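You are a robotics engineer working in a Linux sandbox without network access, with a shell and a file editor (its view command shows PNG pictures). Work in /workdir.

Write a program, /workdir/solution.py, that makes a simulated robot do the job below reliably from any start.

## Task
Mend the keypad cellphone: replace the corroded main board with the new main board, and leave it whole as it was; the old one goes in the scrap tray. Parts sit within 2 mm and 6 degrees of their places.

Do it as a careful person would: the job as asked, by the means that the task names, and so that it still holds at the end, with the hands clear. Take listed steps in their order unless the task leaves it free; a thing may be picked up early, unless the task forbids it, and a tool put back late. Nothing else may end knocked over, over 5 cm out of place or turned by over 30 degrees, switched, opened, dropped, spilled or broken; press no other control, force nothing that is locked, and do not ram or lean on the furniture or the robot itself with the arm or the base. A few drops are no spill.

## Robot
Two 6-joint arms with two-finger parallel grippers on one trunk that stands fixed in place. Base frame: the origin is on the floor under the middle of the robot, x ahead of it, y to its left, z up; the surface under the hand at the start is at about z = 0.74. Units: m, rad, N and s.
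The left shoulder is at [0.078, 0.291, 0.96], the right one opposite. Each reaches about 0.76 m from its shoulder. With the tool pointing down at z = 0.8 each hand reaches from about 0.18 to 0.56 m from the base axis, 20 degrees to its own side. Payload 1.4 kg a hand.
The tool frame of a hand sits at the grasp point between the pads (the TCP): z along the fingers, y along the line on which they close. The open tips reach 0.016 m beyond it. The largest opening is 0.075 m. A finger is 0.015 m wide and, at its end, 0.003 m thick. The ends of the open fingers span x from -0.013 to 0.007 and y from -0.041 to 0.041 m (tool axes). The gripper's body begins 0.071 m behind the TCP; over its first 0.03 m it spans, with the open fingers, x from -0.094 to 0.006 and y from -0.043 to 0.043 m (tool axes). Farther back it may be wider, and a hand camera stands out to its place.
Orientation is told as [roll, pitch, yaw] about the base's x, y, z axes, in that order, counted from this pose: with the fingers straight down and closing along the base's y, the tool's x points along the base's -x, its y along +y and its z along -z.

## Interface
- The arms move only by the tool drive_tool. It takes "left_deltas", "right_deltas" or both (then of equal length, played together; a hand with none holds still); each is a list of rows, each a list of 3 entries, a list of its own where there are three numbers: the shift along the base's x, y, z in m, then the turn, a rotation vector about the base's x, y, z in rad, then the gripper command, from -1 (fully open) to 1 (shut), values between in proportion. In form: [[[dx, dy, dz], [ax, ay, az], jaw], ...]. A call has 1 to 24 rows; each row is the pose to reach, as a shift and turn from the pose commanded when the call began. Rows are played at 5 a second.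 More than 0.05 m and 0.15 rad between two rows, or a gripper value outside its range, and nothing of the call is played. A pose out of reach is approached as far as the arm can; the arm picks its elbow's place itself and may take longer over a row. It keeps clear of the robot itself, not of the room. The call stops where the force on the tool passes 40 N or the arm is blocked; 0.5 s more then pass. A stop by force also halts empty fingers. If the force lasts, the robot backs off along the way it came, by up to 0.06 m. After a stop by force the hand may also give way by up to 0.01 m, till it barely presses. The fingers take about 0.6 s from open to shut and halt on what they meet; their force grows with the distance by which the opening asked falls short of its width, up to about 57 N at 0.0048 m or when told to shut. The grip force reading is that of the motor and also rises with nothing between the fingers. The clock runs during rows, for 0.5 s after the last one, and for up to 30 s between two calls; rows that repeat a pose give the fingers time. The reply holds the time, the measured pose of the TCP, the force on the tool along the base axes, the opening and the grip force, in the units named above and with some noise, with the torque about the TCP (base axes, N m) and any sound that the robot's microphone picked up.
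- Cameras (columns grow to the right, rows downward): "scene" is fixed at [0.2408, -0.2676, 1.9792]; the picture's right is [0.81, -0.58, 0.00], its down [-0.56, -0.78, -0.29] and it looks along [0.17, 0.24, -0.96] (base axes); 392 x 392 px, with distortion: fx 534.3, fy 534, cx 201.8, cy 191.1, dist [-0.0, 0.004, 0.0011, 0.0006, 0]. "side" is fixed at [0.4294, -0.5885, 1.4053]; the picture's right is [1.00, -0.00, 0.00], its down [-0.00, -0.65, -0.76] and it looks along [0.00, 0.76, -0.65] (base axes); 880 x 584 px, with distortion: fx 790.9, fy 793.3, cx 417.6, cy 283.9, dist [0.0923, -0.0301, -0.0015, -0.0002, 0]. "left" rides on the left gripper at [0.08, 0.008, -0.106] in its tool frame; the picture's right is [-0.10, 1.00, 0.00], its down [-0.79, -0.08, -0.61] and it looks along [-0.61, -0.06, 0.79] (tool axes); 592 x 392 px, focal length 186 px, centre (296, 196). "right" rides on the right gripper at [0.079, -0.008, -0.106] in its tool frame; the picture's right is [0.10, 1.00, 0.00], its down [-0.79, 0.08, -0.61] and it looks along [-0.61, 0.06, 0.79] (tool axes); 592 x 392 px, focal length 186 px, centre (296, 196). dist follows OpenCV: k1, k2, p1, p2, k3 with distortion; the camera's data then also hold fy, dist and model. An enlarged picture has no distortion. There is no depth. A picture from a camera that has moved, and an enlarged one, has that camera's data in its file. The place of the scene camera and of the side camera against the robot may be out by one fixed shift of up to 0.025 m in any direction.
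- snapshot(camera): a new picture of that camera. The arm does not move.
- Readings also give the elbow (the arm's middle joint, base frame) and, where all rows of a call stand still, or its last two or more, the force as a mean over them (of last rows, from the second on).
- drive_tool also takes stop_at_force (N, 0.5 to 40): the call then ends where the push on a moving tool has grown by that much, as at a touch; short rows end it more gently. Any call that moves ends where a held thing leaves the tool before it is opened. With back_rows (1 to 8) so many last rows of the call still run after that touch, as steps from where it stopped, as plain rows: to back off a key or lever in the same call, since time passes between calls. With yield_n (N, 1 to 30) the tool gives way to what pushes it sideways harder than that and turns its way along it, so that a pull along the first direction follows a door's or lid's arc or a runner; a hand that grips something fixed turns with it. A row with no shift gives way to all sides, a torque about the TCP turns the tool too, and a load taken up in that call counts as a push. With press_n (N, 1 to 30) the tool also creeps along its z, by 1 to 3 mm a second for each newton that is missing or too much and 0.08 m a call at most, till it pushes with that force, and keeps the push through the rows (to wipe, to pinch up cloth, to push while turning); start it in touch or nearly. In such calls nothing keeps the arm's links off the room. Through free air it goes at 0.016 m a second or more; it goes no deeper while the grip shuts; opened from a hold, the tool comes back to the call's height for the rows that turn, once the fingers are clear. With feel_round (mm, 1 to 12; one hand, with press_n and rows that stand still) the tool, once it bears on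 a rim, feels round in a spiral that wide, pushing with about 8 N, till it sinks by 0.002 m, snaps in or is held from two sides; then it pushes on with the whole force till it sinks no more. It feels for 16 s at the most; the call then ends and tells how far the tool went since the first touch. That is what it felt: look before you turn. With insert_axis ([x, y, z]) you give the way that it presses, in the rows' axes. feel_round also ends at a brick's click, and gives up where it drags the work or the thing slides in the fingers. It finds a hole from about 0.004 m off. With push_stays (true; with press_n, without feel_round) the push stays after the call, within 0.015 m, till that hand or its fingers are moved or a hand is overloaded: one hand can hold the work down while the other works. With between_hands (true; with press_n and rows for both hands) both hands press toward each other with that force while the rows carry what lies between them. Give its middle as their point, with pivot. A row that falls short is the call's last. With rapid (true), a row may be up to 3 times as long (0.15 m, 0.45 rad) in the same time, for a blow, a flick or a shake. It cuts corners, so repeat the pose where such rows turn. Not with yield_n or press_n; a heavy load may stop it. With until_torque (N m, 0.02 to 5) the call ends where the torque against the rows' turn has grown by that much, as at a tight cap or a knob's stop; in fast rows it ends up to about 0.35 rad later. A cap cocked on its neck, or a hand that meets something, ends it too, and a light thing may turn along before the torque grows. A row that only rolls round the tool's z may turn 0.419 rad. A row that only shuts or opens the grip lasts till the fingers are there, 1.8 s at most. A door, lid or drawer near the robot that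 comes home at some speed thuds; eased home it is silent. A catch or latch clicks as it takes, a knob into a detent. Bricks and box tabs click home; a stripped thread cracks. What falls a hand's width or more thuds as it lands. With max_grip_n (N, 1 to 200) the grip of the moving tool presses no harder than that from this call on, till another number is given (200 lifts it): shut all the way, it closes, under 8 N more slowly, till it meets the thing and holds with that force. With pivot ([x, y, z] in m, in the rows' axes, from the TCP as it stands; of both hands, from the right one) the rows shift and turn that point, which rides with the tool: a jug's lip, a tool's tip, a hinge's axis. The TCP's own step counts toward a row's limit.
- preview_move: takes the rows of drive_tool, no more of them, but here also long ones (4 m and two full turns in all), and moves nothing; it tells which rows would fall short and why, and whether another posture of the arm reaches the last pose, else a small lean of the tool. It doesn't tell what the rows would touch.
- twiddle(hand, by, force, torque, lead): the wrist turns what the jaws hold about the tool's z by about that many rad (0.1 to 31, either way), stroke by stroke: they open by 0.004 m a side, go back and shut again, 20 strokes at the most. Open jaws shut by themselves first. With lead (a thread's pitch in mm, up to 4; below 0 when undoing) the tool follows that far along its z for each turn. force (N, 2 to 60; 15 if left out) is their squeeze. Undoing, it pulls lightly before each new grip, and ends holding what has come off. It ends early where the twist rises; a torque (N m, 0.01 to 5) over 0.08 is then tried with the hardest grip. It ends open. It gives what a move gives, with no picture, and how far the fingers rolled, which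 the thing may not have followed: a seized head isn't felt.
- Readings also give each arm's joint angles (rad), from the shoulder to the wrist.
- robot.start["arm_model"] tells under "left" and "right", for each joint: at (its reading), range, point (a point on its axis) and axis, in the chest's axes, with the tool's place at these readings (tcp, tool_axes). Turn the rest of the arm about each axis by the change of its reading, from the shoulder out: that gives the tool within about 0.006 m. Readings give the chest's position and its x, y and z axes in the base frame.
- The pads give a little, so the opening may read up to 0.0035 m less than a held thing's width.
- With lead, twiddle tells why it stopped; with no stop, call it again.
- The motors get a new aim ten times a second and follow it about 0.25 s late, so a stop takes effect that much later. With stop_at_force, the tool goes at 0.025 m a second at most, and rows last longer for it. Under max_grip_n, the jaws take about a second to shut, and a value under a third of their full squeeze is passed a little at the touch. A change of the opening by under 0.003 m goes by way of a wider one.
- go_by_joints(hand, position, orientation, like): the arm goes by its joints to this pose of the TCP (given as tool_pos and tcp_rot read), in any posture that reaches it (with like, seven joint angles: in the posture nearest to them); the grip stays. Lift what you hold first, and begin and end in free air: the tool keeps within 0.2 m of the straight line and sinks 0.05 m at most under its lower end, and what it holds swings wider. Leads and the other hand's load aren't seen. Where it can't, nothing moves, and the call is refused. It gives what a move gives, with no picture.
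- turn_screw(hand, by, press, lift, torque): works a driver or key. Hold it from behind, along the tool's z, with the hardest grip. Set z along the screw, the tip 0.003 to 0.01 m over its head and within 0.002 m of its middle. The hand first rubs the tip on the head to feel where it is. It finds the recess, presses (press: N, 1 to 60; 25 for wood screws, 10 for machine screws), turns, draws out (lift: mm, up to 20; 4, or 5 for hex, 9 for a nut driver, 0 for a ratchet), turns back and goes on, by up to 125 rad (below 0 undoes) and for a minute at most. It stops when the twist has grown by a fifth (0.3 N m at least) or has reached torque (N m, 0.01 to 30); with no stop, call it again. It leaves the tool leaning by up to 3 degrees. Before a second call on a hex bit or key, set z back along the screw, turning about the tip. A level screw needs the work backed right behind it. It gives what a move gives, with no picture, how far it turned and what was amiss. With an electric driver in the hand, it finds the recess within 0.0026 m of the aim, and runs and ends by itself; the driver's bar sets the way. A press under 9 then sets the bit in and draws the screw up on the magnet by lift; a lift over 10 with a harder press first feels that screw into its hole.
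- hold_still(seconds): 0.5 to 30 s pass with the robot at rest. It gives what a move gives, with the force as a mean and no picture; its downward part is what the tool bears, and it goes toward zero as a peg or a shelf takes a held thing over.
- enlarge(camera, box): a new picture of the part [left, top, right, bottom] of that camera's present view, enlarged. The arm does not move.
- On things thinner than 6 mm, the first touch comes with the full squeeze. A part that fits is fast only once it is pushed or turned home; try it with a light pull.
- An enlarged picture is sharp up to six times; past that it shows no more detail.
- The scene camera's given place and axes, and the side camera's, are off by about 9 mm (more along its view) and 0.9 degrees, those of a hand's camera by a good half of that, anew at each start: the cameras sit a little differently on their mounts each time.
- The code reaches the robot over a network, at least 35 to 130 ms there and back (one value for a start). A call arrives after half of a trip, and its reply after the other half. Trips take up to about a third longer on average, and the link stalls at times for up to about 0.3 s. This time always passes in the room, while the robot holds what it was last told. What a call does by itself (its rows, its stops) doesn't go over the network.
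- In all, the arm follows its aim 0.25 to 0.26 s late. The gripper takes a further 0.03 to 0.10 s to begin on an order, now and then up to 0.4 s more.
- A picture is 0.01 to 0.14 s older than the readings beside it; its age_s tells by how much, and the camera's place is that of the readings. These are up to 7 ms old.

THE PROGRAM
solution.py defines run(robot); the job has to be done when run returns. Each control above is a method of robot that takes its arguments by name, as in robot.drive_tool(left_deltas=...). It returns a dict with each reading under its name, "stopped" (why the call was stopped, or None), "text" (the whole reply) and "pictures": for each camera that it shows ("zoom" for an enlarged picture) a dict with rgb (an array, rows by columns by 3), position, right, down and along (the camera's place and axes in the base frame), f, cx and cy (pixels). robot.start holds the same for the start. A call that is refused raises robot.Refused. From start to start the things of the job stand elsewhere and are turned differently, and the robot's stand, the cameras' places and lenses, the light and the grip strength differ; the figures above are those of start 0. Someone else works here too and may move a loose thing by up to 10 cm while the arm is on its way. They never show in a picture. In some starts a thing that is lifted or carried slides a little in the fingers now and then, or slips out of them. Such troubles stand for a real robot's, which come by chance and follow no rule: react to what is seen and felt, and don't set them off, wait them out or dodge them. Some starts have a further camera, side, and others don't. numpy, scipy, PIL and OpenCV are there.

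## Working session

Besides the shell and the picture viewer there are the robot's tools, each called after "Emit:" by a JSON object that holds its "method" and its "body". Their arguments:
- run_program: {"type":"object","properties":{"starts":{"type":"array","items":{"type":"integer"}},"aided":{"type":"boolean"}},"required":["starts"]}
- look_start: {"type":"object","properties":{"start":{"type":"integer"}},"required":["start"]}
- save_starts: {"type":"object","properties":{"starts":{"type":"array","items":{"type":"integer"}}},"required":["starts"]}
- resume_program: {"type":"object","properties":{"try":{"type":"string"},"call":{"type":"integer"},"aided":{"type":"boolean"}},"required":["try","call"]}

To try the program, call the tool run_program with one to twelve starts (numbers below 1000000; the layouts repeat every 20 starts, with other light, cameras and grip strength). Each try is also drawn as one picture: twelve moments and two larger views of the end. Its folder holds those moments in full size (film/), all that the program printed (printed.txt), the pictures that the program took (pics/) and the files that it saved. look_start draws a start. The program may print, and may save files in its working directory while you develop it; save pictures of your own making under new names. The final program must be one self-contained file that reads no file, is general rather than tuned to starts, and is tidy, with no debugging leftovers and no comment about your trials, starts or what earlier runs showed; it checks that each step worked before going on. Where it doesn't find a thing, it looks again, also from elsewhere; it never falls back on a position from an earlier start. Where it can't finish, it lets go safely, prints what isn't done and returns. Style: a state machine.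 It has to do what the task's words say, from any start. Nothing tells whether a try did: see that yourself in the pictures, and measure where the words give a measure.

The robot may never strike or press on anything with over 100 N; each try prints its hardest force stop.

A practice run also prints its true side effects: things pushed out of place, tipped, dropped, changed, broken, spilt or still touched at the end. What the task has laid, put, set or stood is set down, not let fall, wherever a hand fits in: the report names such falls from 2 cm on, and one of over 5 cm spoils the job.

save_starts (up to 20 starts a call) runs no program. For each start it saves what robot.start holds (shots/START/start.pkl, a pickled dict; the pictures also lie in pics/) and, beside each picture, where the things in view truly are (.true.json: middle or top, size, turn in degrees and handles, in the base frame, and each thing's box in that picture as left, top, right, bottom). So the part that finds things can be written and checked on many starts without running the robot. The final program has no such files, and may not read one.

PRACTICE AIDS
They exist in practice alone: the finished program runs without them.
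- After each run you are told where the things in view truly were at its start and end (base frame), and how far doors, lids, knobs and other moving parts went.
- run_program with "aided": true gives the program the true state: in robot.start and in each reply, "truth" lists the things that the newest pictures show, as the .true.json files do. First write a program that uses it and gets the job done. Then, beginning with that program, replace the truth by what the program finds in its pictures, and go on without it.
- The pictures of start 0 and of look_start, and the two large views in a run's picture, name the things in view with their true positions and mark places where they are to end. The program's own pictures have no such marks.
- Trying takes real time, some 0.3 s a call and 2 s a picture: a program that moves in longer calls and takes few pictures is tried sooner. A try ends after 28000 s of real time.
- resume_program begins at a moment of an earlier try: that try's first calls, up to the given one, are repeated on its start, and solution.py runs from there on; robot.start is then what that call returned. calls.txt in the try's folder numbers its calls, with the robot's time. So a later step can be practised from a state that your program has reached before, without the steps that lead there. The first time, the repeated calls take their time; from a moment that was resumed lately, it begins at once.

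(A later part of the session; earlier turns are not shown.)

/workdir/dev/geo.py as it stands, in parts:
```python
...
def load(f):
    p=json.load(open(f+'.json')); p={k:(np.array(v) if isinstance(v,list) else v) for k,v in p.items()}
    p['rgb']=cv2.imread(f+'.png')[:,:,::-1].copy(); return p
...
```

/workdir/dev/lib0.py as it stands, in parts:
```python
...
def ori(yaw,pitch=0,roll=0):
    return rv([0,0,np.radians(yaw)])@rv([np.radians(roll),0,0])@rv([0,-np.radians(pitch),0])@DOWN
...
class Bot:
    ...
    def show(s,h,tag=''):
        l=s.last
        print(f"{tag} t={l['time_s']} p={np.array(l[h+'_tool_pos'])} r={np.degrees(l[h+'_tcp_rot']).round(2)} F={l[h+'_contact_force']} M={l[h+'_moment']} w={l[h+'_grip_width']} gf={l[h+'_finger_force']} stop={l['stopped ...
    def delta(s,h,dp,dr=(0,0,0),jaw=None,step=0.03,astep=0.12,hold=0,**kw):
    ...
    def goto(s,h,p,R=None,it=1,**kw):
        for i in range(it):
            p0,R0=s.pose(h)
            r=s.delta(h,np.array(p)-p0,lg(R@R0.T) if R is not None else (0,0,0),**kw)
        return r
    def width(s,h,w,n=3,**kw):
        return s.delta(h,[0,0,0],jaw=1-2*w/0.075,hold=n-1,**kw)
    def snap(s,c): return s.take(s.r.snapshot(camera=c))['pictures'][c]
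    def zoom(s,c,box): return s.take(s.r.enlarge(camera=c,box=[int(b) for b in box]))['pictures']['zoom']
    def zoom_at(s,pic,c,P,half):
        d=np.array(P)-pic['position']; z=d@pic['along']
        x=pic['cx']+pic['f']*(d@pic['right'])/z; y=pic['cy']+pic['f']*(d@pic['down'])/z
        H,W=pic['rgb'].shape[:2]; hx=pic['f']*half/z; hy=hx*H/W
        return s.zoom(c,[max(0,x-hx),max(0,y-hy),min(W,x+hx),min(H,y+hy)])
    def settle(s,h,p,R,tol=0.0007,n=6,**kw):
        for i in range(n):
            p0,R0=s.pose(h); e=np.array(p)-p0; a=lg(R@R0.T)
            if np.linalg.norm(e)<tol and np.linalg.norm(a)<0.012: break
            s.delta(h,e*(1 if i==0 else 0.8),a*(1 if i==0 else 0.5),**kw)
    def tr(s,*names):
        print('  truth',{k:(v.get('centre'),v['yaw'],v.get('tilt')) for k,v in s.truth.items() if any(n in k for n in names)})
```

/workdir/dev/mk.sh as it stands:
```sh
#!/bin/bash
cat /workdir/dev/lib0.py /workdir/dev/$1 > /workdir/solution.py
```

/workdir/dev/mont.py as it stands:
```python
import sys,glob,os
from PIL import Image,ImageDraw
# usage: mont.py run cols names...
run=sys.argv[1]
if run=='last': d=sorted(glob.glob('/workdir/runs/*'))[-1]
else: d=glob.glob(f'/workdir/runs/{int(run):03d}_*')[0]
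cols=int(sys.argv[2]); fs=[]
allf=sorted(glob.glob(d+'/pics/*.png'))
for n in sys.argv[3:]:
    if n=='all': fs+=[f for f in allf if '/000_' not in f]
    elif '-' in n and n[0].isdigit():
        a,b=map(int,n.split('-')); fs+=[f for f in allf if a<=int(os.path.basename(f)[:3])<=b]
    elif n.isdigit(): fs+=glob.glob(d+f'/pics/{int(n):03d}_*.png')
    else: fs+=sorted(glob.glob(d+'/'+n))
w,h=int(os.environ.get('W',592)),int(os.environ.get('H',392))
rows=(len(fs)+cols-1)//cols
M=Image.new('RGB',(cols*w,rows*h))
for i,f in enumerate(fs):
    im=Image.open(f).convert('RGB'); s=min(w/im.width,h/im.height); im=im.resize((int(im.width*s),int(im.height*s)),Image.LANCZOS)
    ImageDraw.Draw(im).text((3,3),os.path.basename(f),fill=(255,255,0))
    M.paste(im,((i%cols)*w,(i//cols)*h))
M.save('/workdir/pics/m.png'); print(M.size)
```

Emit:
{"method": "resume_program", "body": {"try": "runs/008_start0", "call": 48, "aided": true}}

```text
start 0: the program ran to its end; ended at 61 s after 28 calls; force stops 0; side effects: kp worn is still touched; picture: runs/009_start0/film.png
truly, at the start (base frame, m): new main board middle [0.528, -0.015, 0.76], turned -45.0 degrees; front shell middle [0.432, 0.08, 0.771], turned -45.0 degrees; orange back cover middle [0.432, 0.08, 0.78], turned -45.0 degrees; scrap top [0.571, -0.101, 0.752], turned 133.0 degrees; phone holder middle [0.432, 0.08, 0.758], turned -45.0 degrees; repair board middle [0.418, 0.066, 0.748], turned -45.0 degrees; scrap tray middle [0.571, -0.101, 0.76], turned 133.0 degrees; repair leaflet middle [0.599, 0.252, 0.873], turned -45.0 degrees
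truly, at the end (base frame, m): new main board middle [0.528, -0.015, 0.76], turned -45.0 degrees; keypad phone battery middle [0.338, 0.142, 0.762], turned -45.0 degrees; loudspeaker middle [0.386, 0.19, 0.762], turned -45.0 degrees; front shell middle [0.432, 0.08, 0.771], turned -45.0 degrees; inner frame middle [0.354, 0.158, 0.76], turned -45.0 degrees; orange back cover middle [0.31, 0.204, 0.756], turned -44.0 degrees; corroded main board middle [0.429, 0.081, 0.792], turned -45.0 degrees; scrap top [0.571, -0.101, 0.752], turned 133.0 degrees; phone holder middle [0.432, 0.08, 0.758], turned -45.0 degrees; repair board middle [0.418, 0.066, 0.748], turned -45.0 degrees; repair leaflet middle [0.599, 0.252, 0.873], turned -45.0 degrees; scrap tray middle [0.571, -0.101, 0.76], turned 133.0 degrees
 t=46.1 p=[0.3652 0.1687 0.7848] r=[-0.11  0.   44.81] F=[-1.7, 0.3, 0.6] M=[0.05, -0.01, 0.0] w=0.0459 gf=27.7 stop=None []
 t=48.1 p=[0.3646 0.168  0.7738] r=[-0.17 -0.11 44.58] F=[0.7, 0.4, -1.3] M=[0.02, -0.01, 0.0] w=0.0459 gf=27.9 stop=stopped in row 7 (left hand): the force on the tool changed by as much as was asked; the commanded pose now lies on the row's line, as far along as the tool got ["stopped in row 7 (left hand): the force on the tool changed by as much as was asked; the commanded pose now lies on the row's line, as far along as the tool got"]
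 t=49.5 p=[0.3647 0.168  0.7738] r=[-0.23 -0.11 44.69] F=[0.3, -0.1, -0.5] M=[0.02, -0.02, -0.04] w=0.0655 gf=0.0 stop=None []
 t=54.0 p=[0.445  0.093  0.7918] r=[-0.11  0.17 44.98] F=[0.4, -0.5, 0.2] M=[-0.02, 0.04, 0.02] w=0.0375 gf=0.0 stop=None []
 t=55.6 p=[0.4448 0.093  0.7918] r=[ 0.    0.11 44.86] F=[-0.8, 0.4, 0.2] M=[-0.02, 0.02, 0.0] w=0.0251 gf=26.8 stop=None []
up t=57.1 p=[0.4445 0.0933 0.7928] r=[ 0.23  0.17 44.98] F=[1.0, -1.1, -0.8] M=[-0.02, 0.03, 0.0] w=0.0251 gf=26.2 stop=None []
up t=58.3 p=[0.4438 0.0929 0.7963] r=[ 0.23  0.17 44.98] F=[1.1, 0.8, -0.7] M=[-0.03, -0.05, -0.05] w=0.0251 gf=26.4 stop=None []
up t=59.5 p=[0.442  0.0944 0.8026] r=[ 0.69  0.4  45.09] F=[0.3, -0.9, -2.2] M=[0.02, 0.01, 0.02] w=0.0251 gf=26.6 stop=None []
up t=60.7 p=[0.4422 0.0932 0.8083] r=[ 0.57  0.29 45.03] F=[0.8, -0.1, -1.5] M=[-0.02, 0.01, 0.01] w=0.0251 gf=26.7 stop=None []
  truth {'keypad phone battery': ([0.338, 0.142, 0.762], -45.0, 0), 'loudspeaker': ([0.386, 0.19, 0.762], -45.0, 0), 'inner frame': ([0.354, 0.158, 0.76], -45.0, 0), 'corroded main board': ([0.429, 0.081, 0.792], -45.0, 1)}
```

```bash
cd /workdir/dev; ls ../runs/009*/pics | grep png | tr '\n' ' '; W=660 H=438 python3 mont.py last 3 'pics/0[6-9]*left.png' 'pics/0[6-9]*zoom.png'
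```

```text
059_zoom.png 060_side.png 061_scene.png 063_left.png 073_left.png 074_zoom.png 075_zoom.png 078_left.png 079_zoom.png 083_zoom.png 089_zoom.png 090_zoom.png (1980, 1314)
```

View /workdir/pics/m.png

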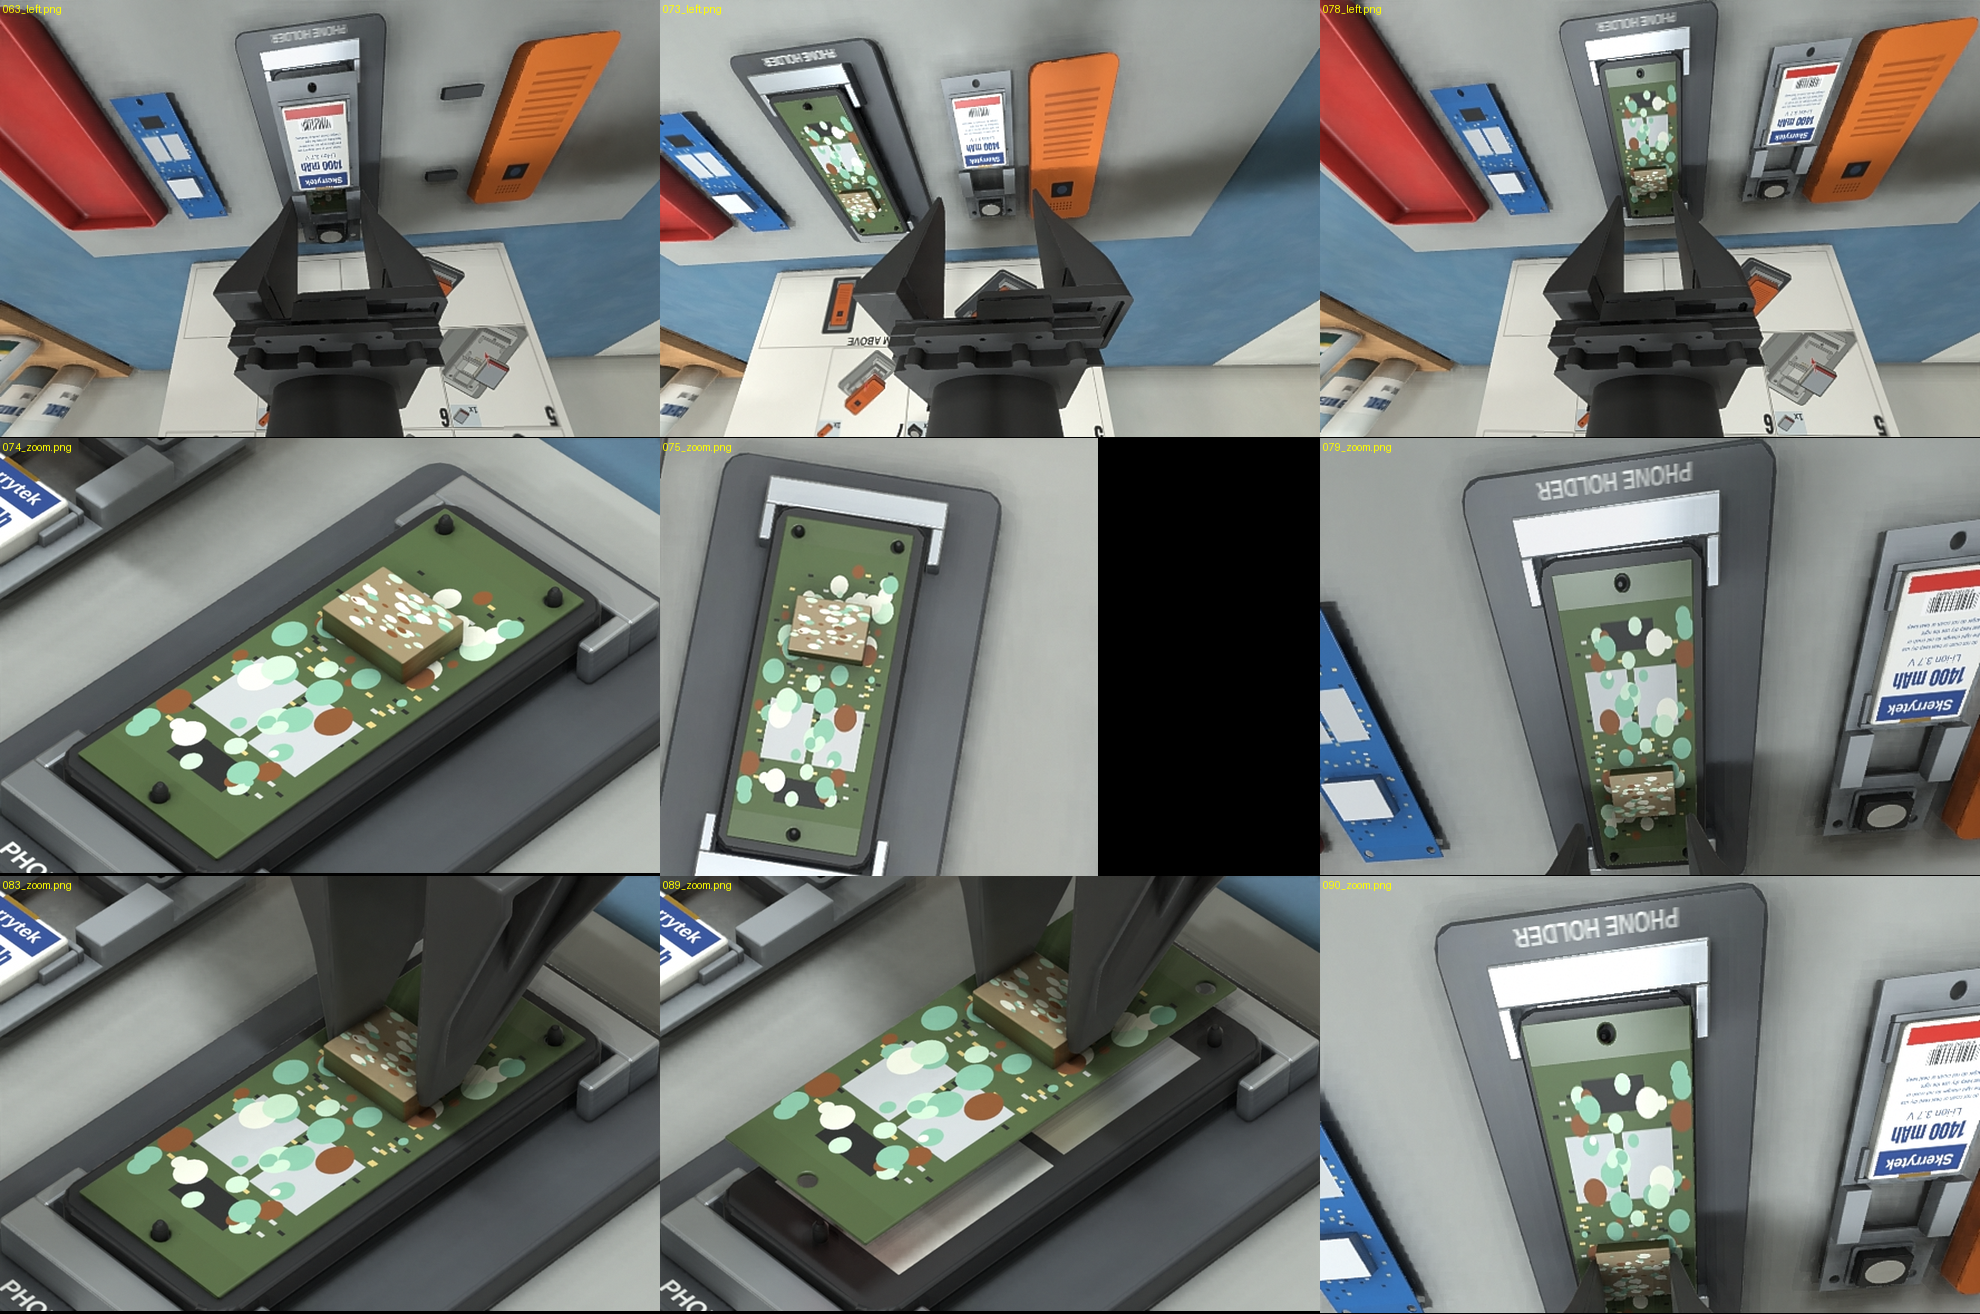

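```bash
cd /workdir/dev
python3 - <<'E'
s=open('lib0.py').read()
s=s.replace("stop={l['stopped']}","stop={(l['stopped'] or '')[:60]}").replace("and 'allow a turn' not in x]","and 'allow a turn' not in x and 'stopped in' not in x]")
open('lib0.py','w').write(s)
E
cat > e7.py <<'E'
def run(robot):
    b=Bot(robot); h='left'; b.jaw[h]=1
    P=np.array([0.432,0.08,0.771])
    side=b.snap('side')
    b.settle(h,[0.4448,0.093,0.799],ori(45)); b.show(h)
    for i in range(5):
        b.delta(h,[0,0,-0.003],step=0.001); b.show(h,'dn'); b.tr('corr')
    b.width(h,0.04); b.show(h)
    b.delta(h,[0,0,0.04],jaw=-0.7)
    b.goto(h,[0.3647,0.168,0.80],ori(45))
    b.settle(h,[0.3647,0.168,0.7738],ori(45))
    b.width(h,0,max_grip_n=30); b.show(h)
    b.delta(h,[0,0,0.045])
    b.goto(h,[0.4431,0.0917,0.815],ori(45))
    b.settle(h,[0.4431,0.0917,0.80],ori(45)); b.show(h); b.tr('frame')
    b.zoom(h,[150,0,450,198])
    for i in range(8):
        b.delta(h,[0,0,-0.003],step=0.001); b.show(h,'dn'); b.tr('frame')
    b.zoom_at(side,'side',P+[0,0,0.005],0.075)
E
./mk.sh e7.py; tail -1 ../runs/009*/calls.txt
```

```text
76 60.9 s enlarge
```

Emit:
{"method": "resume_program", "body": {"try": "runs/009_start0", "call": 76, "aided": true}}

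```text
start 0: the program ran to its end; ended at 99 s after 38 calls; force stops 0; side effects: kp frame is still touched; picture: runs/010_start0/film.png
truly, at the start (base frame, m): new main board middle [0.528, -0.015, 0.76], turned -45.0 degrees; front shell middle [0.432, 0.08, 0.771], turned -45.0 degrees; orange back cover middle [0.432, 0.08, 0.78], turned -45.0 degrees; scrap top [0.571, -0.101, 0.752], turned 133.0 degrees; phone holder middle [0.432, 0.08, 0.758], turned -45.0 degrees; repair board middle [0.418, 0.066, 0.748], turned -45.0 degrees; scrap tray middle [0.571, -0.101, 0.76], turned 133.0 degrees; repair leaflet middle [0.599, 0.252, 0.873], turned -45.0 degrees
truly, at the end (base frame, m): new main board middle [0.528, -0.015, 0.76], turned -45.0 degrees; keypad phone battery middle [0.418, 0.065, 0.786], turned -45.0 degrees; loudspeaker middle [0.466, 0.113, 0.787], turned -45.0 degrees; front shell middle [0.432, 0.08, 0.771], turned -45.0 degrees; inner frame middle [0.434, 0.081, 0.785], turned -45.0 degrees; orange back cover middle [0.31, 0.204, 0.756], turned -44.0 degrees; corroded main board middle [0.432, 0.08, 0.776], turned -45.0 degrees; scrap top [0.571, -0.101, 0.752], turned 133.0 degrees; phone holder middle [0.432, 0.08, 0.758], turned -45.0 degrees; repair board middle [0.418, 0.066, 0.748], turned -45.0 degrees; repair leaflet middle [0.599, 0.252, 0.873], turned -45.0 degrees; scrap tray middle [0.571, -0.101, 0.76], turned 133.0 degrees
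 main board': ([0.432, 0.079, 0.781], -45.0, 0)}
dn t=68.0 p=[0.4448 0.0927 0.7937] r=[-0.29 -0.17 45.09] F=[-1.3, 0.2, 1.8] M=[-0.08, 0.08, 0.02] w=0.0254 gf=27.3 stop= []
  truth {'corroded main board': ([0.432, 0.079, 0.78], -45.0, 0)}
dn t=69.2 p=[0.4451 0.0935 0.7895] r=[-0.23 -0.17 45.09] F=[-2.1, 2.2, 2.1] M=[-0.06, 0.14, -0.03] w=0.0254 gf=26.9 stop= []
  truth {'corroded main board': ([0.432, 0.08, 0.776], -45.0, 0)}
dn t=70.4 p=[0.4452 0.0934 0.7895] r=[-0.23 -0.23 44.98] F=[-0.8, 1.0, 2.8] M=[-0.03, 0.09, -0.02] w=0.0254 gf=27.3 stop= []
  truth {'corroded main board': ([0.432, 0.08, 0.776], -45.0, 0)}
 t=71.8 p=[0.4472 0.0918 0.7892] r=[-0.52  0.   44.98] F=[1.4, -1.1, 2.2] M=[0.08, 0.08, 0.03] w=0.0403 gf=0.1 stop= []
 t=81.1 p=[0.3644 0.1678 0.7734] r=[-0.11  0.23 45.21] F=[0.2, -0.2, 0.6] M=[0.04, 0.04, 0.03] w=0.0465 gf=25.4 stop= []
 t=88.9 p=[0.4437 0.0908 0.8004] r=[ 0.06  0.   45.09] F=[-3.4, 0.7, 0.0] M=[-0.02, -0.02, -0.01] w=0.0465 gf=28.0 stop= []
  truth {'inner frame': ([0.435, 0.082, 0.787], -45.0, 0)}
dn t=90.2 p=[0.4441 0.0904 0.7999] r=[-0.11 -0.06 45.09] F=[4.4, -1.1, 0.3] M=[0.01, 0.06, -0.02] w=0.0465 gf=28.2 stop= []
  truth {'inner frame': ([0.435, 0.082, 0.786], -45.0, 0)}
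dn t=91.4 p=[0.4437 0.091  0.7979] r=[ 0.17  0.   45.09] F=[-1.0, 0.2, 1.2] M=[0.01, -0.04, 0.02] w=0.0465 gf=28.0 stop= []
  truth {'inner frame': ([0.434, 0.082, 0.785], -45.0, 0)}
dn t=92.6 p=[0.4439 0.0912 0.7978] r=[ 0.11  0.   45.09] F=[0.0, -0.3, 2.0] M=[0.02, 0.01, 0.03] w=0.0465 gf=28.2 stop= []
  truth {'inner frame': ([0.434, 0.082, 0.785], -45.0, 0)}
dn t=93.8 p=[0.4442 0.0919 0.798 ] r=[ 0.    0.   45.21] F=[1.3, -0.3, 4.4] M=[0.01, -0.01, 0.05] w=0.0465 gf=28.8 stop= []
  truth {'inner frame': ([0.434, 0.082, 0.785], -45.0, 0)}
dn t=95.0 p=[0.4438 0.091  0.7975] r=[ 0.    0.   45.09] F=[0.6, -0.1, 5.7] M=[0.06, 0.01, 0.01] w=0.0465 gf=27.9 stop= []
  truth {'inner frame': ([0.434, 0.082, 0.785], -45.0, 0)}
dn t=96.2 p=[0.4438 0.0909 0.7974] r=[-0.11  0.11 44.98] F=[1.5, 0.1, 6.4] M=[0.07, 0.0, 0.05] w=0.0465 gf=27.9 stop= []
  truth {'inner frame': ([0.434, 0.082, 0.785], -45.0, 0)}
dn t=97.4 p=[0.4439 0.091  0.7974] r=[-0.29  0.11 44.98] F=[2.6, -0.1, 7.7] M=[0.1, 0.07, 0.0] w=0.0465 gf=28.5 stop= []
  truth {'inner frame': ([0.434, 0.081, 0.785], -45.0, 0)}
dn t=98.6 p=[0.4435 0.0907 0.7969] r=[-0.29  0.29 44.92] F=[0.9, 0.3, 10.2] M=[0.11, 0.14, 0.01] w=0.0465 gf=28.3 stop= []
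  truth {'inner frame': ([0.434, 0.081, 0.785], -45.0, 0)}
```

```bash
cd /workdir/dev
cat > p1_base.py <<'E'
"""Replace the corroded main board of a keypad phone.

All lengths are in mm and all poses are 4 x 4 matrices. A part's own frame has x across the phone, y toward
its camera end and z up from the part's underside. Parts are located by fitting edge models to pictures of the
hand cameras, and the hands are steered by what those cameras see.
"""
import cv2
import numpy as np
from scipy.spatial.transform import Rotation

X, Y, Z = np.eye(3)
DOWN = np.diag([-1.0, 1.0, -1.0, 1.0])


# ---------------------------------------------------------------- poses

def shift(x=0.0, y=0.0, z=0.0):
    pose = np.eye(4)
    pose[:3, 3] = x, y, z
    return pose


def spin(vector):
    pose = np.eye(4)
    pose[:3, :3] = cv2.Rodrigues(np.asarray(vector, float))[0]
    return pose


def turn(axis, degrees):
    return spin(axis * np.radians(degrees))


def inv(pose):
    out = np.eye(4)
    out[:3, :3] = pose[:3, :3].T
    out[:3, 3] = -pose[:3, :3].T @ pose[:3, 3]
    return out


def moved(pose, points):
    return np.asarray(points, float) @ pose[:3, :3].T + pose[:3, 3]


def rotvec(pose):
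    return Rotation.from_matrix(pose[:3, :3]).as_rotvec()


def twist(pose):
    """The pose as a shift in mm and a rotation vector in degrees."""
    return np.r_[pose[:3, 3], np.degrees(rotvec(pose))]


def untwist(six):
    return shift(*six[:3]) @ spin(np.radians(six[3:]))


def heading(pose):
    return np.degrees(np.arctan2(pose[1, 0], pose[0, 0]))


def tilt(pose):
    return np.degrees(np.arccos(np.clip(pose[2, 2], -1, 1)))


def norm(vector):
    return float(np.linalg.norm(vector))

E
cat > p2a_model.py <<'E'

# ---------------------------------------------------------------- edge models

LIGHT = np.array([1, 1, 1]) / 3
DARK = -LIGHT
ORANGE = np.array([0.7, 0, -0.7])
BLUE = -ORANGE
GREEN = np.array([-0.3, 1.3, -0.7])
RED = np.array([0.7, -0.7, 0])


def rectangle(width, length, x=0.0, y=0.0, corner=0.0):
    """Counter-clockwise outline, with rounded corners if asked."""
    points = []
    for quarter, (sx, sy) in enumerate([(1, 1), (-1, 1), (-1, -1), (1, -1)]):
        for angle in np.radians(90 * quarter + np.linspace(0, 90, 4 if corner else 1)):
            points.append([x + sx * (width / 2 - corner) + corner * np.cos(angle),
                           y + sy * (length / 2 - corner) + corner * np.sin(angle)])
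    return np.array(points)


def oval(width, length, x=0.0, y=0.0, sides=12):
    angles = np.linspace(0, 2 * np.pi, sides, endpoint=False)
    return np.c_[x + width / 2 * np.cos(angles), y + length / 2 * np.sin(angles)]


class Model:
    """Points on the visible edges of a thing, and boxes that hide what lies behind them.

    Each point has its edge's direction, the direction out of the face, and the colour by which the face
    stands out from its surroundings.
    """
    PRINT, TOP, FOOT = 0, 1, -1

    def __init__(self, name, size, step):
        self.name, self.size, self.step = name, np.array(size, float), step
        self.rows, self.boxes = np.zeros((0, 14)), []

    points = property(lambda self: self.rows[:, 0:3])
    tangents = property(lambda self: self.rows[:, 3:6])
    outward = property(lambda self: self.rows[:, 6:9])
    colours = property(lambda self: self.rows[:, 9:12])
    kinds = property(lambda self: self.rows[:, 12])
    bevels = property(lambda self: self.rows[:, 13])

    def line(self, a, b, z, colour, kind=PRINT, bevel=0.0, step=None):
        """An edge from a to b with the face on its left."""
        a, b = np.r_[a, z], np.r_[b, z]
        count = max(1, round(norm(b - a) / (step or self.step)))
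        along = (b - a) / norm(b - a)
        out = np.cross(along, Z)
        points = a + np.outer((np.arange(count) + 0.5) / count, b - a) - bevel * (out + kind * Z)
        rest = np.tile(np.r_[along, out, colour, kind, bevel], (count, 1))
        self.rows = np.vstack([self.rows, np.c_[points, rest]])

    def patch(self, outline, z, colour, kind=PRINT, bevel=0.0, step=None):
        for a, b in zip(outline, np.roll(outline, -1, axis=0)):
            self.line(a, b, z, colour, kind, bevel, step)

    def hide(self, outline, low, high):
        self.boxes.append((np.r_[outline.min(axis=0), low], np.r_[outline.max(axis=0), high]))

    def solid(self, outline, low, high, colour, bevel=0.0, foot=None):
        """An upright prism: its top rim shows where the wall is turned away, its foot where the wall is seen."""
        self.patch(outline, high, colour, self.TOP, bevel)
        if foot is not None:
            self.patch(outline, low, foot, self.FOOT, bevel)
        self.hide(outline, low, high)

E
cat > p3_vision.py <<'E'

# ---------------------------------------------------------------- vision

class Picture:
    """A white-balanced picture and its projection; points are given in the camera's frame."""

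    def __init__(self, shot, gains=None):
        rgb = np.asarray(shot["rgb"], np.float32)
        self.gains = self.balance(rgb) if gains is None else gains
        self.rgb = rgb * self.gains
        self.height, self.width = rgb.shape[:2]
        self.f = float(shot["f"])
        self.centre = np.array([shot["cx"], shot["cy"]], float) - 0.5
        self.pose = shift(*np.asarray(shot["position"]) * 1000)
        axes = np.column_stack([shot["right"], shot["down"], shot["along"]])
        self.pose[:3, :3] = Rotation.from_matrix(axes).as_matrix()

    @staticmethod
    def balance(rgb):
        pixels = rgb[::3, ::3].reshape(-1, 3)
        top = pixels.max(axis=1)
        grey = pixels[(top - pixels.min(axis=1) < 0.27 * top) & (top > 70) & (top < 250)]
        if len(grey) < 100:
            return np.ones(3, np.float32)
        return (1 / np.median(grey / grey.mean(axis=1, keepdims=True), axis=0)).astype(np.float32)

    def project(self, points):
        return self.centre + self.f * points[..., :2] / np.maximum(points[..., 2:], 1.0)

    def rays(self, pixels):
        flat = (np.asarray(pixels, float) - self.centre) / self.f
        return np.concatenate([flat, np.ones(flat.shape[:-1] + (1,))], axis=-1)

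    def holds(self, pixels, margin=3):
        return np.all((pixels > margin) & (pixels < np.array([self.width, self.height]) - 1 - margin), axis=-1)

    def sample(self, pixels, image=None):
        grid = pixels.reshape(pixels.shape[0], -1, 2).astype(np.float32)
        image = self.rgb if image is None else image
        values = cv2.remap(image, grid, None, cv2.INTER_LINEAR, borderMode=cv2.BORDER_REPLICATE)
        return values.reshape(pixels.shape[:-1] + image.shape[2:])


def behind(points, pose, boxes, margin):
    """Which points the boxes of a thing at this pose hide from the camera."""
    eye = inv(pose)[:3, 3]
    rays = moved(inv(pose), points) - eye
    rays[np.abs(rays) < 1e-9] = 1e-9
    hidden = np.zeros(len(points), bool)
    for low, high in boxes:
        pad = np.maximum(margin, (low - high) / 2 + 0.05)
        a, b = (low - pad - eye) / rays, (high + pad - eye) / rays
        enter, leave = np.minimum(a, b).max(axis=1), np.maximum(a, b).min(axis=1)
        hidden |= (enter < leave) & (enter > 0) & (enter < 1 - 2.0 / np.linalg.norm(rays, axis=1))
    return hidden


def within(points, hull):
    """Which points the camera sees inside the convex hull of other points."""
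    flat = points[:, :2] / points[:, 2:]
    ring = cv2.convexHull((hull[:, :2] / hull[:, 2:]).astype(np.float32))[:, 0]
    sides = np.roll(ring, -1, axis=0) - ring
    offsets = flat[:, None] - ring
    cross = sides[:, 0] * offsets[..., 1] - sides[:, 1] * offsets[..., 0]
    return (cross >= 0).all(axis=1) | (cross <= 0).all(axis=1)


class Screen:
    """What stands in the camera's way: convex hulls, and other things as (pose, model)."""

    def __init__(self, hulls=(), things=()):
        self.hulls, self.things = list(hulls), list(things)

    def hides(self, points):
        hidden = np.zeros(len(points), bool)
        for hull in self.hulls:
            hidden |= within(points, hull)
        for pose, model in self.things:
            hidden |= behind(points, pose, model.boxes, 1.0)
        return hidden


def outline_of(model, pose, screen):
    """Edge points that show at this pose: their numbers, places, tangents and normals across the line of sight."""
    rotation = pose[:3, :3].T
    points, tangents = moved(pose, model.points), model.tangents @ rotation
    across = np.cross(tangents, points)
    across /= np.linalg.norm(across, axis=1, keepdims=True) + 1e-9
    away = np.sum(model.outward @ rotation * points, axis=1) / np.linalg.norm(points, axis=1)
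    side = model.outward + model.kinds[:, None] * Z
    across *= np.sign(np.sum(across * (side @ rotation), axis=1))[:, None]
    points = points + across * model.bevels[:, None]
    shown = (points[:, 2] > 25) & (model.kinds * away > -0.02)
    shown &= ~behind(points, pose, model.boxes, -0.5) & ~screen.hides(points)
    return np.flatnonzero(shown), points[shown], tangents[shown], across[shown]


def directions(picture, points, tangents, across):
    """Pixels of edge points, with the edges' unit tangents and outward normals in the picture."""
    pixels = picture.project(points)
    along = picture.project(points + 0.1 * tangents) - pixels
    along /= np.linalg.norm(along, axis=1, keepdims=True) + 1e-9
    normal = along[:, ::-1] * [1, -1]
    normal *= np.sign(np.sum(normal * (picture.project(points + 0.1 * across) - pixels), axis=1))[:, None]
    return pixels, along, normal


def find_edges(picture, pixels, along, normal, colours, reach):
    """Offsets along the normals of the three strongest steps of the right colour (NaN where there is none)."""
    offsets = np.arange(-np.ceil(reach) - 3, np.ceil(reach) + 3.1, 0.5)
    grid = (pixels[:, None, None] + offsets[:, None, None] * normal[:, None, None]
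            + np.arange(-2, 3)[:, None] * along[:, None, None])
    profile = picture.sample(grid).mean(axis=2)
    value = cv2.GaussianBlur(np.einsum("nkc,nc->nk", profile, colours), (7, 1), 1.2)
    step = value[:, :-4] - value[:, 4:]
    strength = step / (cv2.blur(profile.mean(axis=2), (9, 1))[:, 2:-2] + 25)
    peak = (step[:, 1:-1] > step[:, :-2]) & (step[:, 1:-1] >= step[:, 2:])
    strength = np.where(peak, strength[:, 1:-1], 0)
    best = np.argsort(-strength, axis=1)[:, :3]
    row = np.arange(len(pixels))[:, None]
    before, at, after = step[row, best], step[row, best + 1], step[row, best + 2]
    found = offsets[best + 3] + 0.25 * (before - after) / np.minimum(before - 2 * at + after, -1e-6)
    strength = strength[row, best]
    return np.where((strength > 0.05) & (strength > 0.4 * strength[:, :1]), found, np.nan)


class Fit:
    """A thing's pose in the camera's frame, the share of its visible edges that agree, and their number."""

    def __init__(self, pose, support=0.0, count=0):
        self.pose, self.support, self.count = pose, support, count


def measure(pictures, model, pose, screen, reach):
    """Lines of sight to the edges found near the model, each looked for in the sharpest picture that holds it."""
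    index, points, tangents, across = outline_of(model, pose, screen)
    normals, scale = np.full((len(index), 3, 3), np.nan), np.zeros(len(index))
    for picture in sorted(pictures, key=lambda p: -p.f):
        pixels, along, normal = directions(picture, points, tangents, across)
        use = picture.holds(pixels, 5) & (scale == 0)
        if not use.any():
            continue
        scale[use] = picture.f / points[use, 2]
        pixels, along, normal = pixels[use], along[use], normal[use]
        offsets = find_edges(picture, pixels, along, normal, model.colours[index[use]],
                             max(1.5, reach * np.median(scale[use])))
        found = pixels[:, None] + offsets[..., None] * normal[:, None]
        planes = np.cross(picture.rays(found), picture.rays(found + along[:, None]))
        planes /= np.linalg.norm(planes, axis=2, keepdims=True)
        normals[use] = planes * np.sign(np.einsum("nkc,nc->nk", planes, across[use]))[..., None]
    seen = scale > 0
    return index[seen], normals[seen], 0.1 + 0.3 / scale[seen]


def misses(model, pose, index, normals):
    """For each edge point, the nearest of its lines of sight and the distance from it in mm."""
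    gaps = np.einsum("nkc,nc->nk", normals, moved(pose, model.points[index])) + model.bevels[index, None]
    gaps = np.nan_to_num(gaps, nan=1e3)
    row, nearest = np.arange(len(index)), np.abs(gaps).argmin(axis=1)
    return np.nan_to_num(normals[row, nearest]), gaps[row, nearest]


def refine(pictures, model, pose, screen, doubt, reaches=(3.0, 1.5, 0.8), prior=None):
    """Pull the model onto the edges, held toward the prior pose by its doubt (mm and degrees in its own axes)."""
    prior = pose if prior is None else prior
    stiffness = np.diag(1 / np.square(np.asarray(doubt, float)))
    for reach in reaches:
        index, normals, noise = measure(pictures, model, pose, screen, reach)
        if len(index) < 12:
            return Fit(pose)
        for width in np.geomspace(1.3 * reach, 0.4 * reach, 6):
            normal, gap = misses(model, pose, index, normals)
            weight = np.clip(1 - (gap / np.maximum(width, 2.5 * noise)) ** 2, 0, 1) ** 2 / (3 * noise) ** 2
            local = normal @ pose[:3, :3]
            slope = np.c_[local, np.radians(np.cross(model.points[index], local))]
            pull = slope.T @ (weight * gap) + stiffness @ twist(inv(prior) @ pose)
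            pose = pose @ untwist(-np.linalg.solve(slope.T * weight @ slope + stiffness, pull))
    agree = np.abs(misses(model, pose, index, normals)[1]) < 1.5 * noise
    return Fit(pose, float(agree.mean()), int(agree.sum()))


def search(picture, model, pose, screen, radius, angle, keep=4, grain=1.5):
    """Best places for the model among shifts and turns in its own plane."""
    index, points, tangents, across = outline_of(model, pose, Screen())
    if len(index) < 12:
        return []
    index = index[::1 + len(index) // 220]
    blur = max(0.7, 0.7 * grain * picture.f / np.median(points[:, 2]))
    smooth = cv2.GaussianBlur(picture.rgb, (0, 0), blur)
    level = (smooth.mean(axis=2, keepdims=True) + 25) / (2.5 * blur)
    slopes = np.concatenate(np.gradient(smooth, axis=(1, 0)), axis=2) / level
    columns, lines = np.meshgrid(np.arange(0, picture.width, 4), np.arange(0, picture.height, 4))
    blocked = Screen(screen.hulls).hides(picture.rays(np.c_[columns.ravel(), lines.ravel()])).reshape(lines.shape)
    steps = np.arange(-(radius // grain), radius // grain + 1) * grain
    shifts = np.array([[x, y, 0] for x in steps for y in steps if np.hypot(x, y) <= radius + grain])
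    pitch = np.degrees(1.4 * grain / np.percentile(np.hypot(*model.points[index, :2].T), 80))
    scored = []
    for degrees in np.arange(-(angle // pitch), angle // pitch + 1) * pitch:
        turned = pose @ turn(Z, degrees)
        base, rotation = moved(turned, model.points[index]), turned[:3, :3].T
        side = (model.outward + model.kinds[:, None] * Z)[index]
        normal = directions(picture, base, model.tangents[index] @ rotation, side @ rotation)[2]
        wanted = -(normal[:, :, None] * model.colours[index, None]).reshape(-1, 6).astype(np.float32)
        pixels = picture.project(base + (shifts @ pose[:3, :3].T)[:, None])
        spot = np.clip(np.rint(pixels), 0, [picture.width - 1, picture.height - 1]).astype(int)
        free = picture.holds(pixels) & ~blocked[spot[..., 1] // 4, spot[..., 0] // 4]
        match = np.clip(np.einsum("snc,nc->sn", slopes[spot[..., 1], spot[..., 0]], wanted) / 0.25, -0.3, 1)
        score = (match * free).sum(axis=1) / (free.sum(axis=1) + 0.25 * len(index))
        scored += [(score[i], shifts[i], degrees) for i in np.argsort(-score)[:40]]
    best = []
    for _, offset, degrees in sorted(scored, key=lambda item: -item[0]):
        if all(norm(offset - other) > 2.5 * grain or abs(degrees - turned) > 2.5 * pitch for other, turned in best):
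            best.append((offset, degrees))
        if len(best) == keep:
            break
    return [pose @ shift(*offset) @ turn(Z, degrees) for offset, degrees in best]

E
cat > p2b_parts.py <<'E'

def holder_model():
    model = Model("phone holder", (100, 170, 21), 4.0)
    model.solid(rectangle(100, 170, corner=8), 0, 10, DARK, 0.5, DARK)
    model.patch(rectangle(660, 270, y=-20), 0, ORANGE, step=14)
    return model

def cover_model():
    model = Model("back cover", (54, 126, 15), 3.0)
    model.solid(rectangle(54, 126, corner=7), 0, 15, ORANGE, 0.5, ORANGE)
    return model
E
cat > vt.py <<'E'
import json,glob,os,sys
for f in ['p1_base','p2a_model','p2b_parts','p3_vision']: exec(open(f'/workdir/dev/{f}.py').read())
np.set_printoptions(precision=2,suppress=True,linewidth=200)
def shot(f):
    p=json.load(open(f+'.json')); p['rgb']=cv2.imread(f+'.png')[:,:,::-1].copy(); return p
def rp(run,n): return glob.glob(f'/workdir/runs/{run:03d}_*/pics/{n:03d}_*.png')[0][:-4]
def pic(run,n,g=None): return Picture(shot(rp(run,n)),g)
def draw(p,items,screen=None,k=2):
    im=cv2.resize(np.clip(p.rgb,0,255).astype(np.uint8)[:,:,::-1],None,fx=k,fy=k,interpolation=cv2.INTER_CUBIC).copy()
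    for model,pose in items:
        sc=screen or Screen()
        sc=Screen(sc.hulls,[t for t in sc.things if t[1] is not model])
        idx,pts,t,a=outline_of(model,pose,sc)
        i2,nr,noise=measure([p],model,pose,sc,0.8)
        ok=set(i2[np.abs(misses(model,pose,i2,nr)[1])<1.5*noise]) if len(i2) else set()
        for i,q in zip(idx,p.project(pts)):
            if abs(q).max()<5000: cv2.circle(im,tuple(int(v) for v in np.round(((q+.5)*k-.5)*16)),20,(0,255,0) if i in ok else (255,0,255),-1,cv2.LINE_AA,4)
    return im
def rect(p,pose,z,x0,x1,y0,y1,k=6,grid=10):
    xs,ys=np.meshgrid(np.arange(x0,x1,1/k),np.arange(y1,y0,-1/k))
    px=p.project(moved(pose,np.stack([xs,ys,0*xs+z],-1)))
    im=np.clip(p.sample(px),0,255).astype(np.uint8)[:,:,::-1].copy()
    ov=im.copy()
    for x in range(int(np.ceil(x0/grid)*grid),int(x1),grid):
        cv2.line(ov,(int((x-x0)*k),0),(int((x-x0)*k),im.shape[0]),(0,255,255),1); cv2.putText(im,str(x),(int((x-x0)*k)+2,12),0,.4,(0,255,255));cv2.putText(ov,str(x),(int((x-x0)*k)+2,12),0,.4,(0,255,255))
    for y in range(int(np.ceil(y0/grid)*grid),int(y1),grid):
        cv2.line(ov,(0,int((y1-y)*k)),(im.shape[1],int((y1-y)*k)),(0,255,255),1); cv2.putText(im,str(y),(2,int((y1-y)*k)-2),0,.4,(0,255,255));cv2.putText(ov,str(y),(2,int((y1-y)*k)-2),0,.4,(0,255,255))
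    return cv2.addWeighted(im,.65,ov,.35,0)
def save(ims,cols=None,f='/workdir/pics/m.png'):
    cols=cols or len(ims); h=max(i.shape[0] for i in ims); w=max(i.shape[1] for i in ims)
    M=np.zeros((h*((len(ims)+cols-1)//cols),w*cols,3),np.uint8)
    for n,i in enumerate(ims): M[n//cols*h:n//cols*h+i.shape[0],n%cols*w:n%cols*w+i.shape[1]]=i
    cv2.imwrite(f,M)
def H(x,y): return shift(x,y,748)@turn(Z,-45)
E
cat > t1.py <<'E'
from vt import *
import time
hm=holder_model();cm=cover_model()
ims=[]
for run,n,P in [(3,5,H(503,80)),(5,5,H(432,80)),(9,79,H(432,80)),(9,75,H(432,80))]:
    p=pic(run,n); T=inv(p.pose)@P
    t=time.time()
    c=search(p,hm,T,Screen(),36,8,grain=2.5)
    fs=[refine([p],hm,q,Screen(),[10,10,10,4,4,4],(6,4,3,1.5,.8)) for q in c]
    f=max(fs,key=lambda f:f.support)
    print([round(f.support,2) for f in fs],twist(inv(T)@f.pose),time.time()-t)
    ims.append(draw(p,[(hm,f.pose)],k=1.5))
save(ims,2)
E
python3 t1.py
```

```text
[0.6, 0.36, 0.38, 0.55] [ 5.85 -4.19  0.02 -0.37 -0.45  0.21] 1.1576671600341797
[0.81, 0.81, 0.81, 0.81] [ 1.15  2.9  -6.04 -0.7   1.12  0.22] 1.1126964092254639
[0.97, 0.86, 0.85, 0.97] [ 1.81  0.76 -6.58 -0.99  1.05 -0.09] 1.065333604812622
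[1.0, 1.0, 1.0, 0.86] [-18.29 -14.05   8.87   0.22   0.87   0.37] 0.9971950054168701
```

View /workdir/pics/m.png

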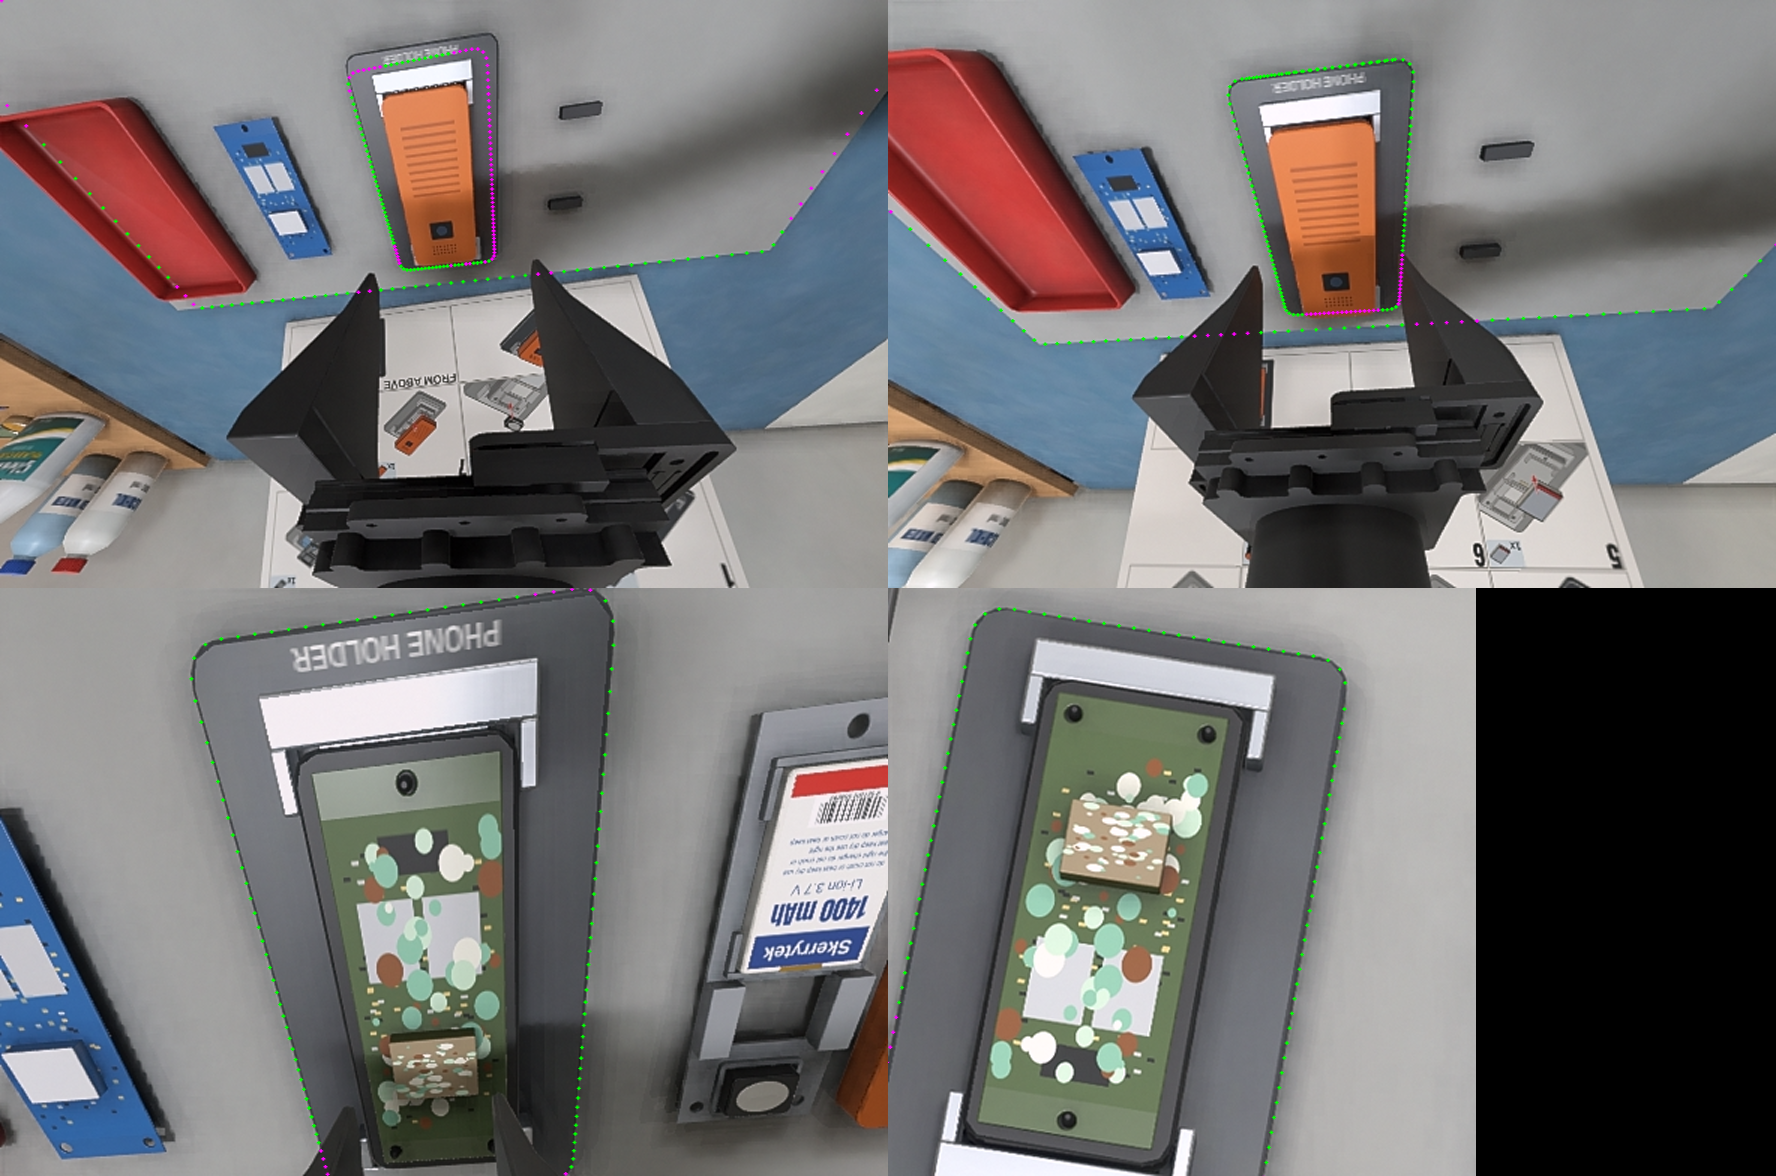

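```bash
cd /workdir/dev; cat > t2.py <<'E'
from vt import *
hm=holder_model();cm=cover_model()
def lock(p,P,m=hm,doubt=[10,10,5,.7,.7,.7]):
    T=inv(p.pose)@P
    c=search(p,m,T,Screen(),36,3,grain=2.5)
    fs=[refine([p],m,q,Screen(),doubt,(6,4,3,1.5,.8)) for q in c]
    f=max(fs,key=lambda f:f.support); print(f.support,twist(inv(T)@f.pose)); return f.pose
p=pic(9,75);T=lock(p,H(432,80))
a=rect(p,T,21,-40,40,-85,85,k=6)
b=rect(p,T,25.2,-30,30,-85,85,k=6)
p=pic(6,32);T=lock(p,H(432,80))
c=rect(p,T,35,-30,30,-85,85,k=6)
p=pic(2,8);T=lock(p,H(503,80))
d=rect(p,T,39,-32,32,-85,85,k=6)
p9=pic(2,9);T=inv(p9.pose)@p.pose@T
e=rect(p9,T@shift(135),9.2,-30,30,-85,85,k=6)
cv2.imwrite('/workdir/pics/m.png',np.hstack([a,b,c,d,e]))
E
python3 t2.py
```

```text
0.9882352941176471 [-18.39 -13.77   8.     0.34   0.18   0.21]
0.9882352941176471 [-18.39 -13.75   7.94   0.34   0.19   0.21]
0.6126760563380281 [15.87 -9.34 -5.28 -0.35 -0.14 -0.21]
```

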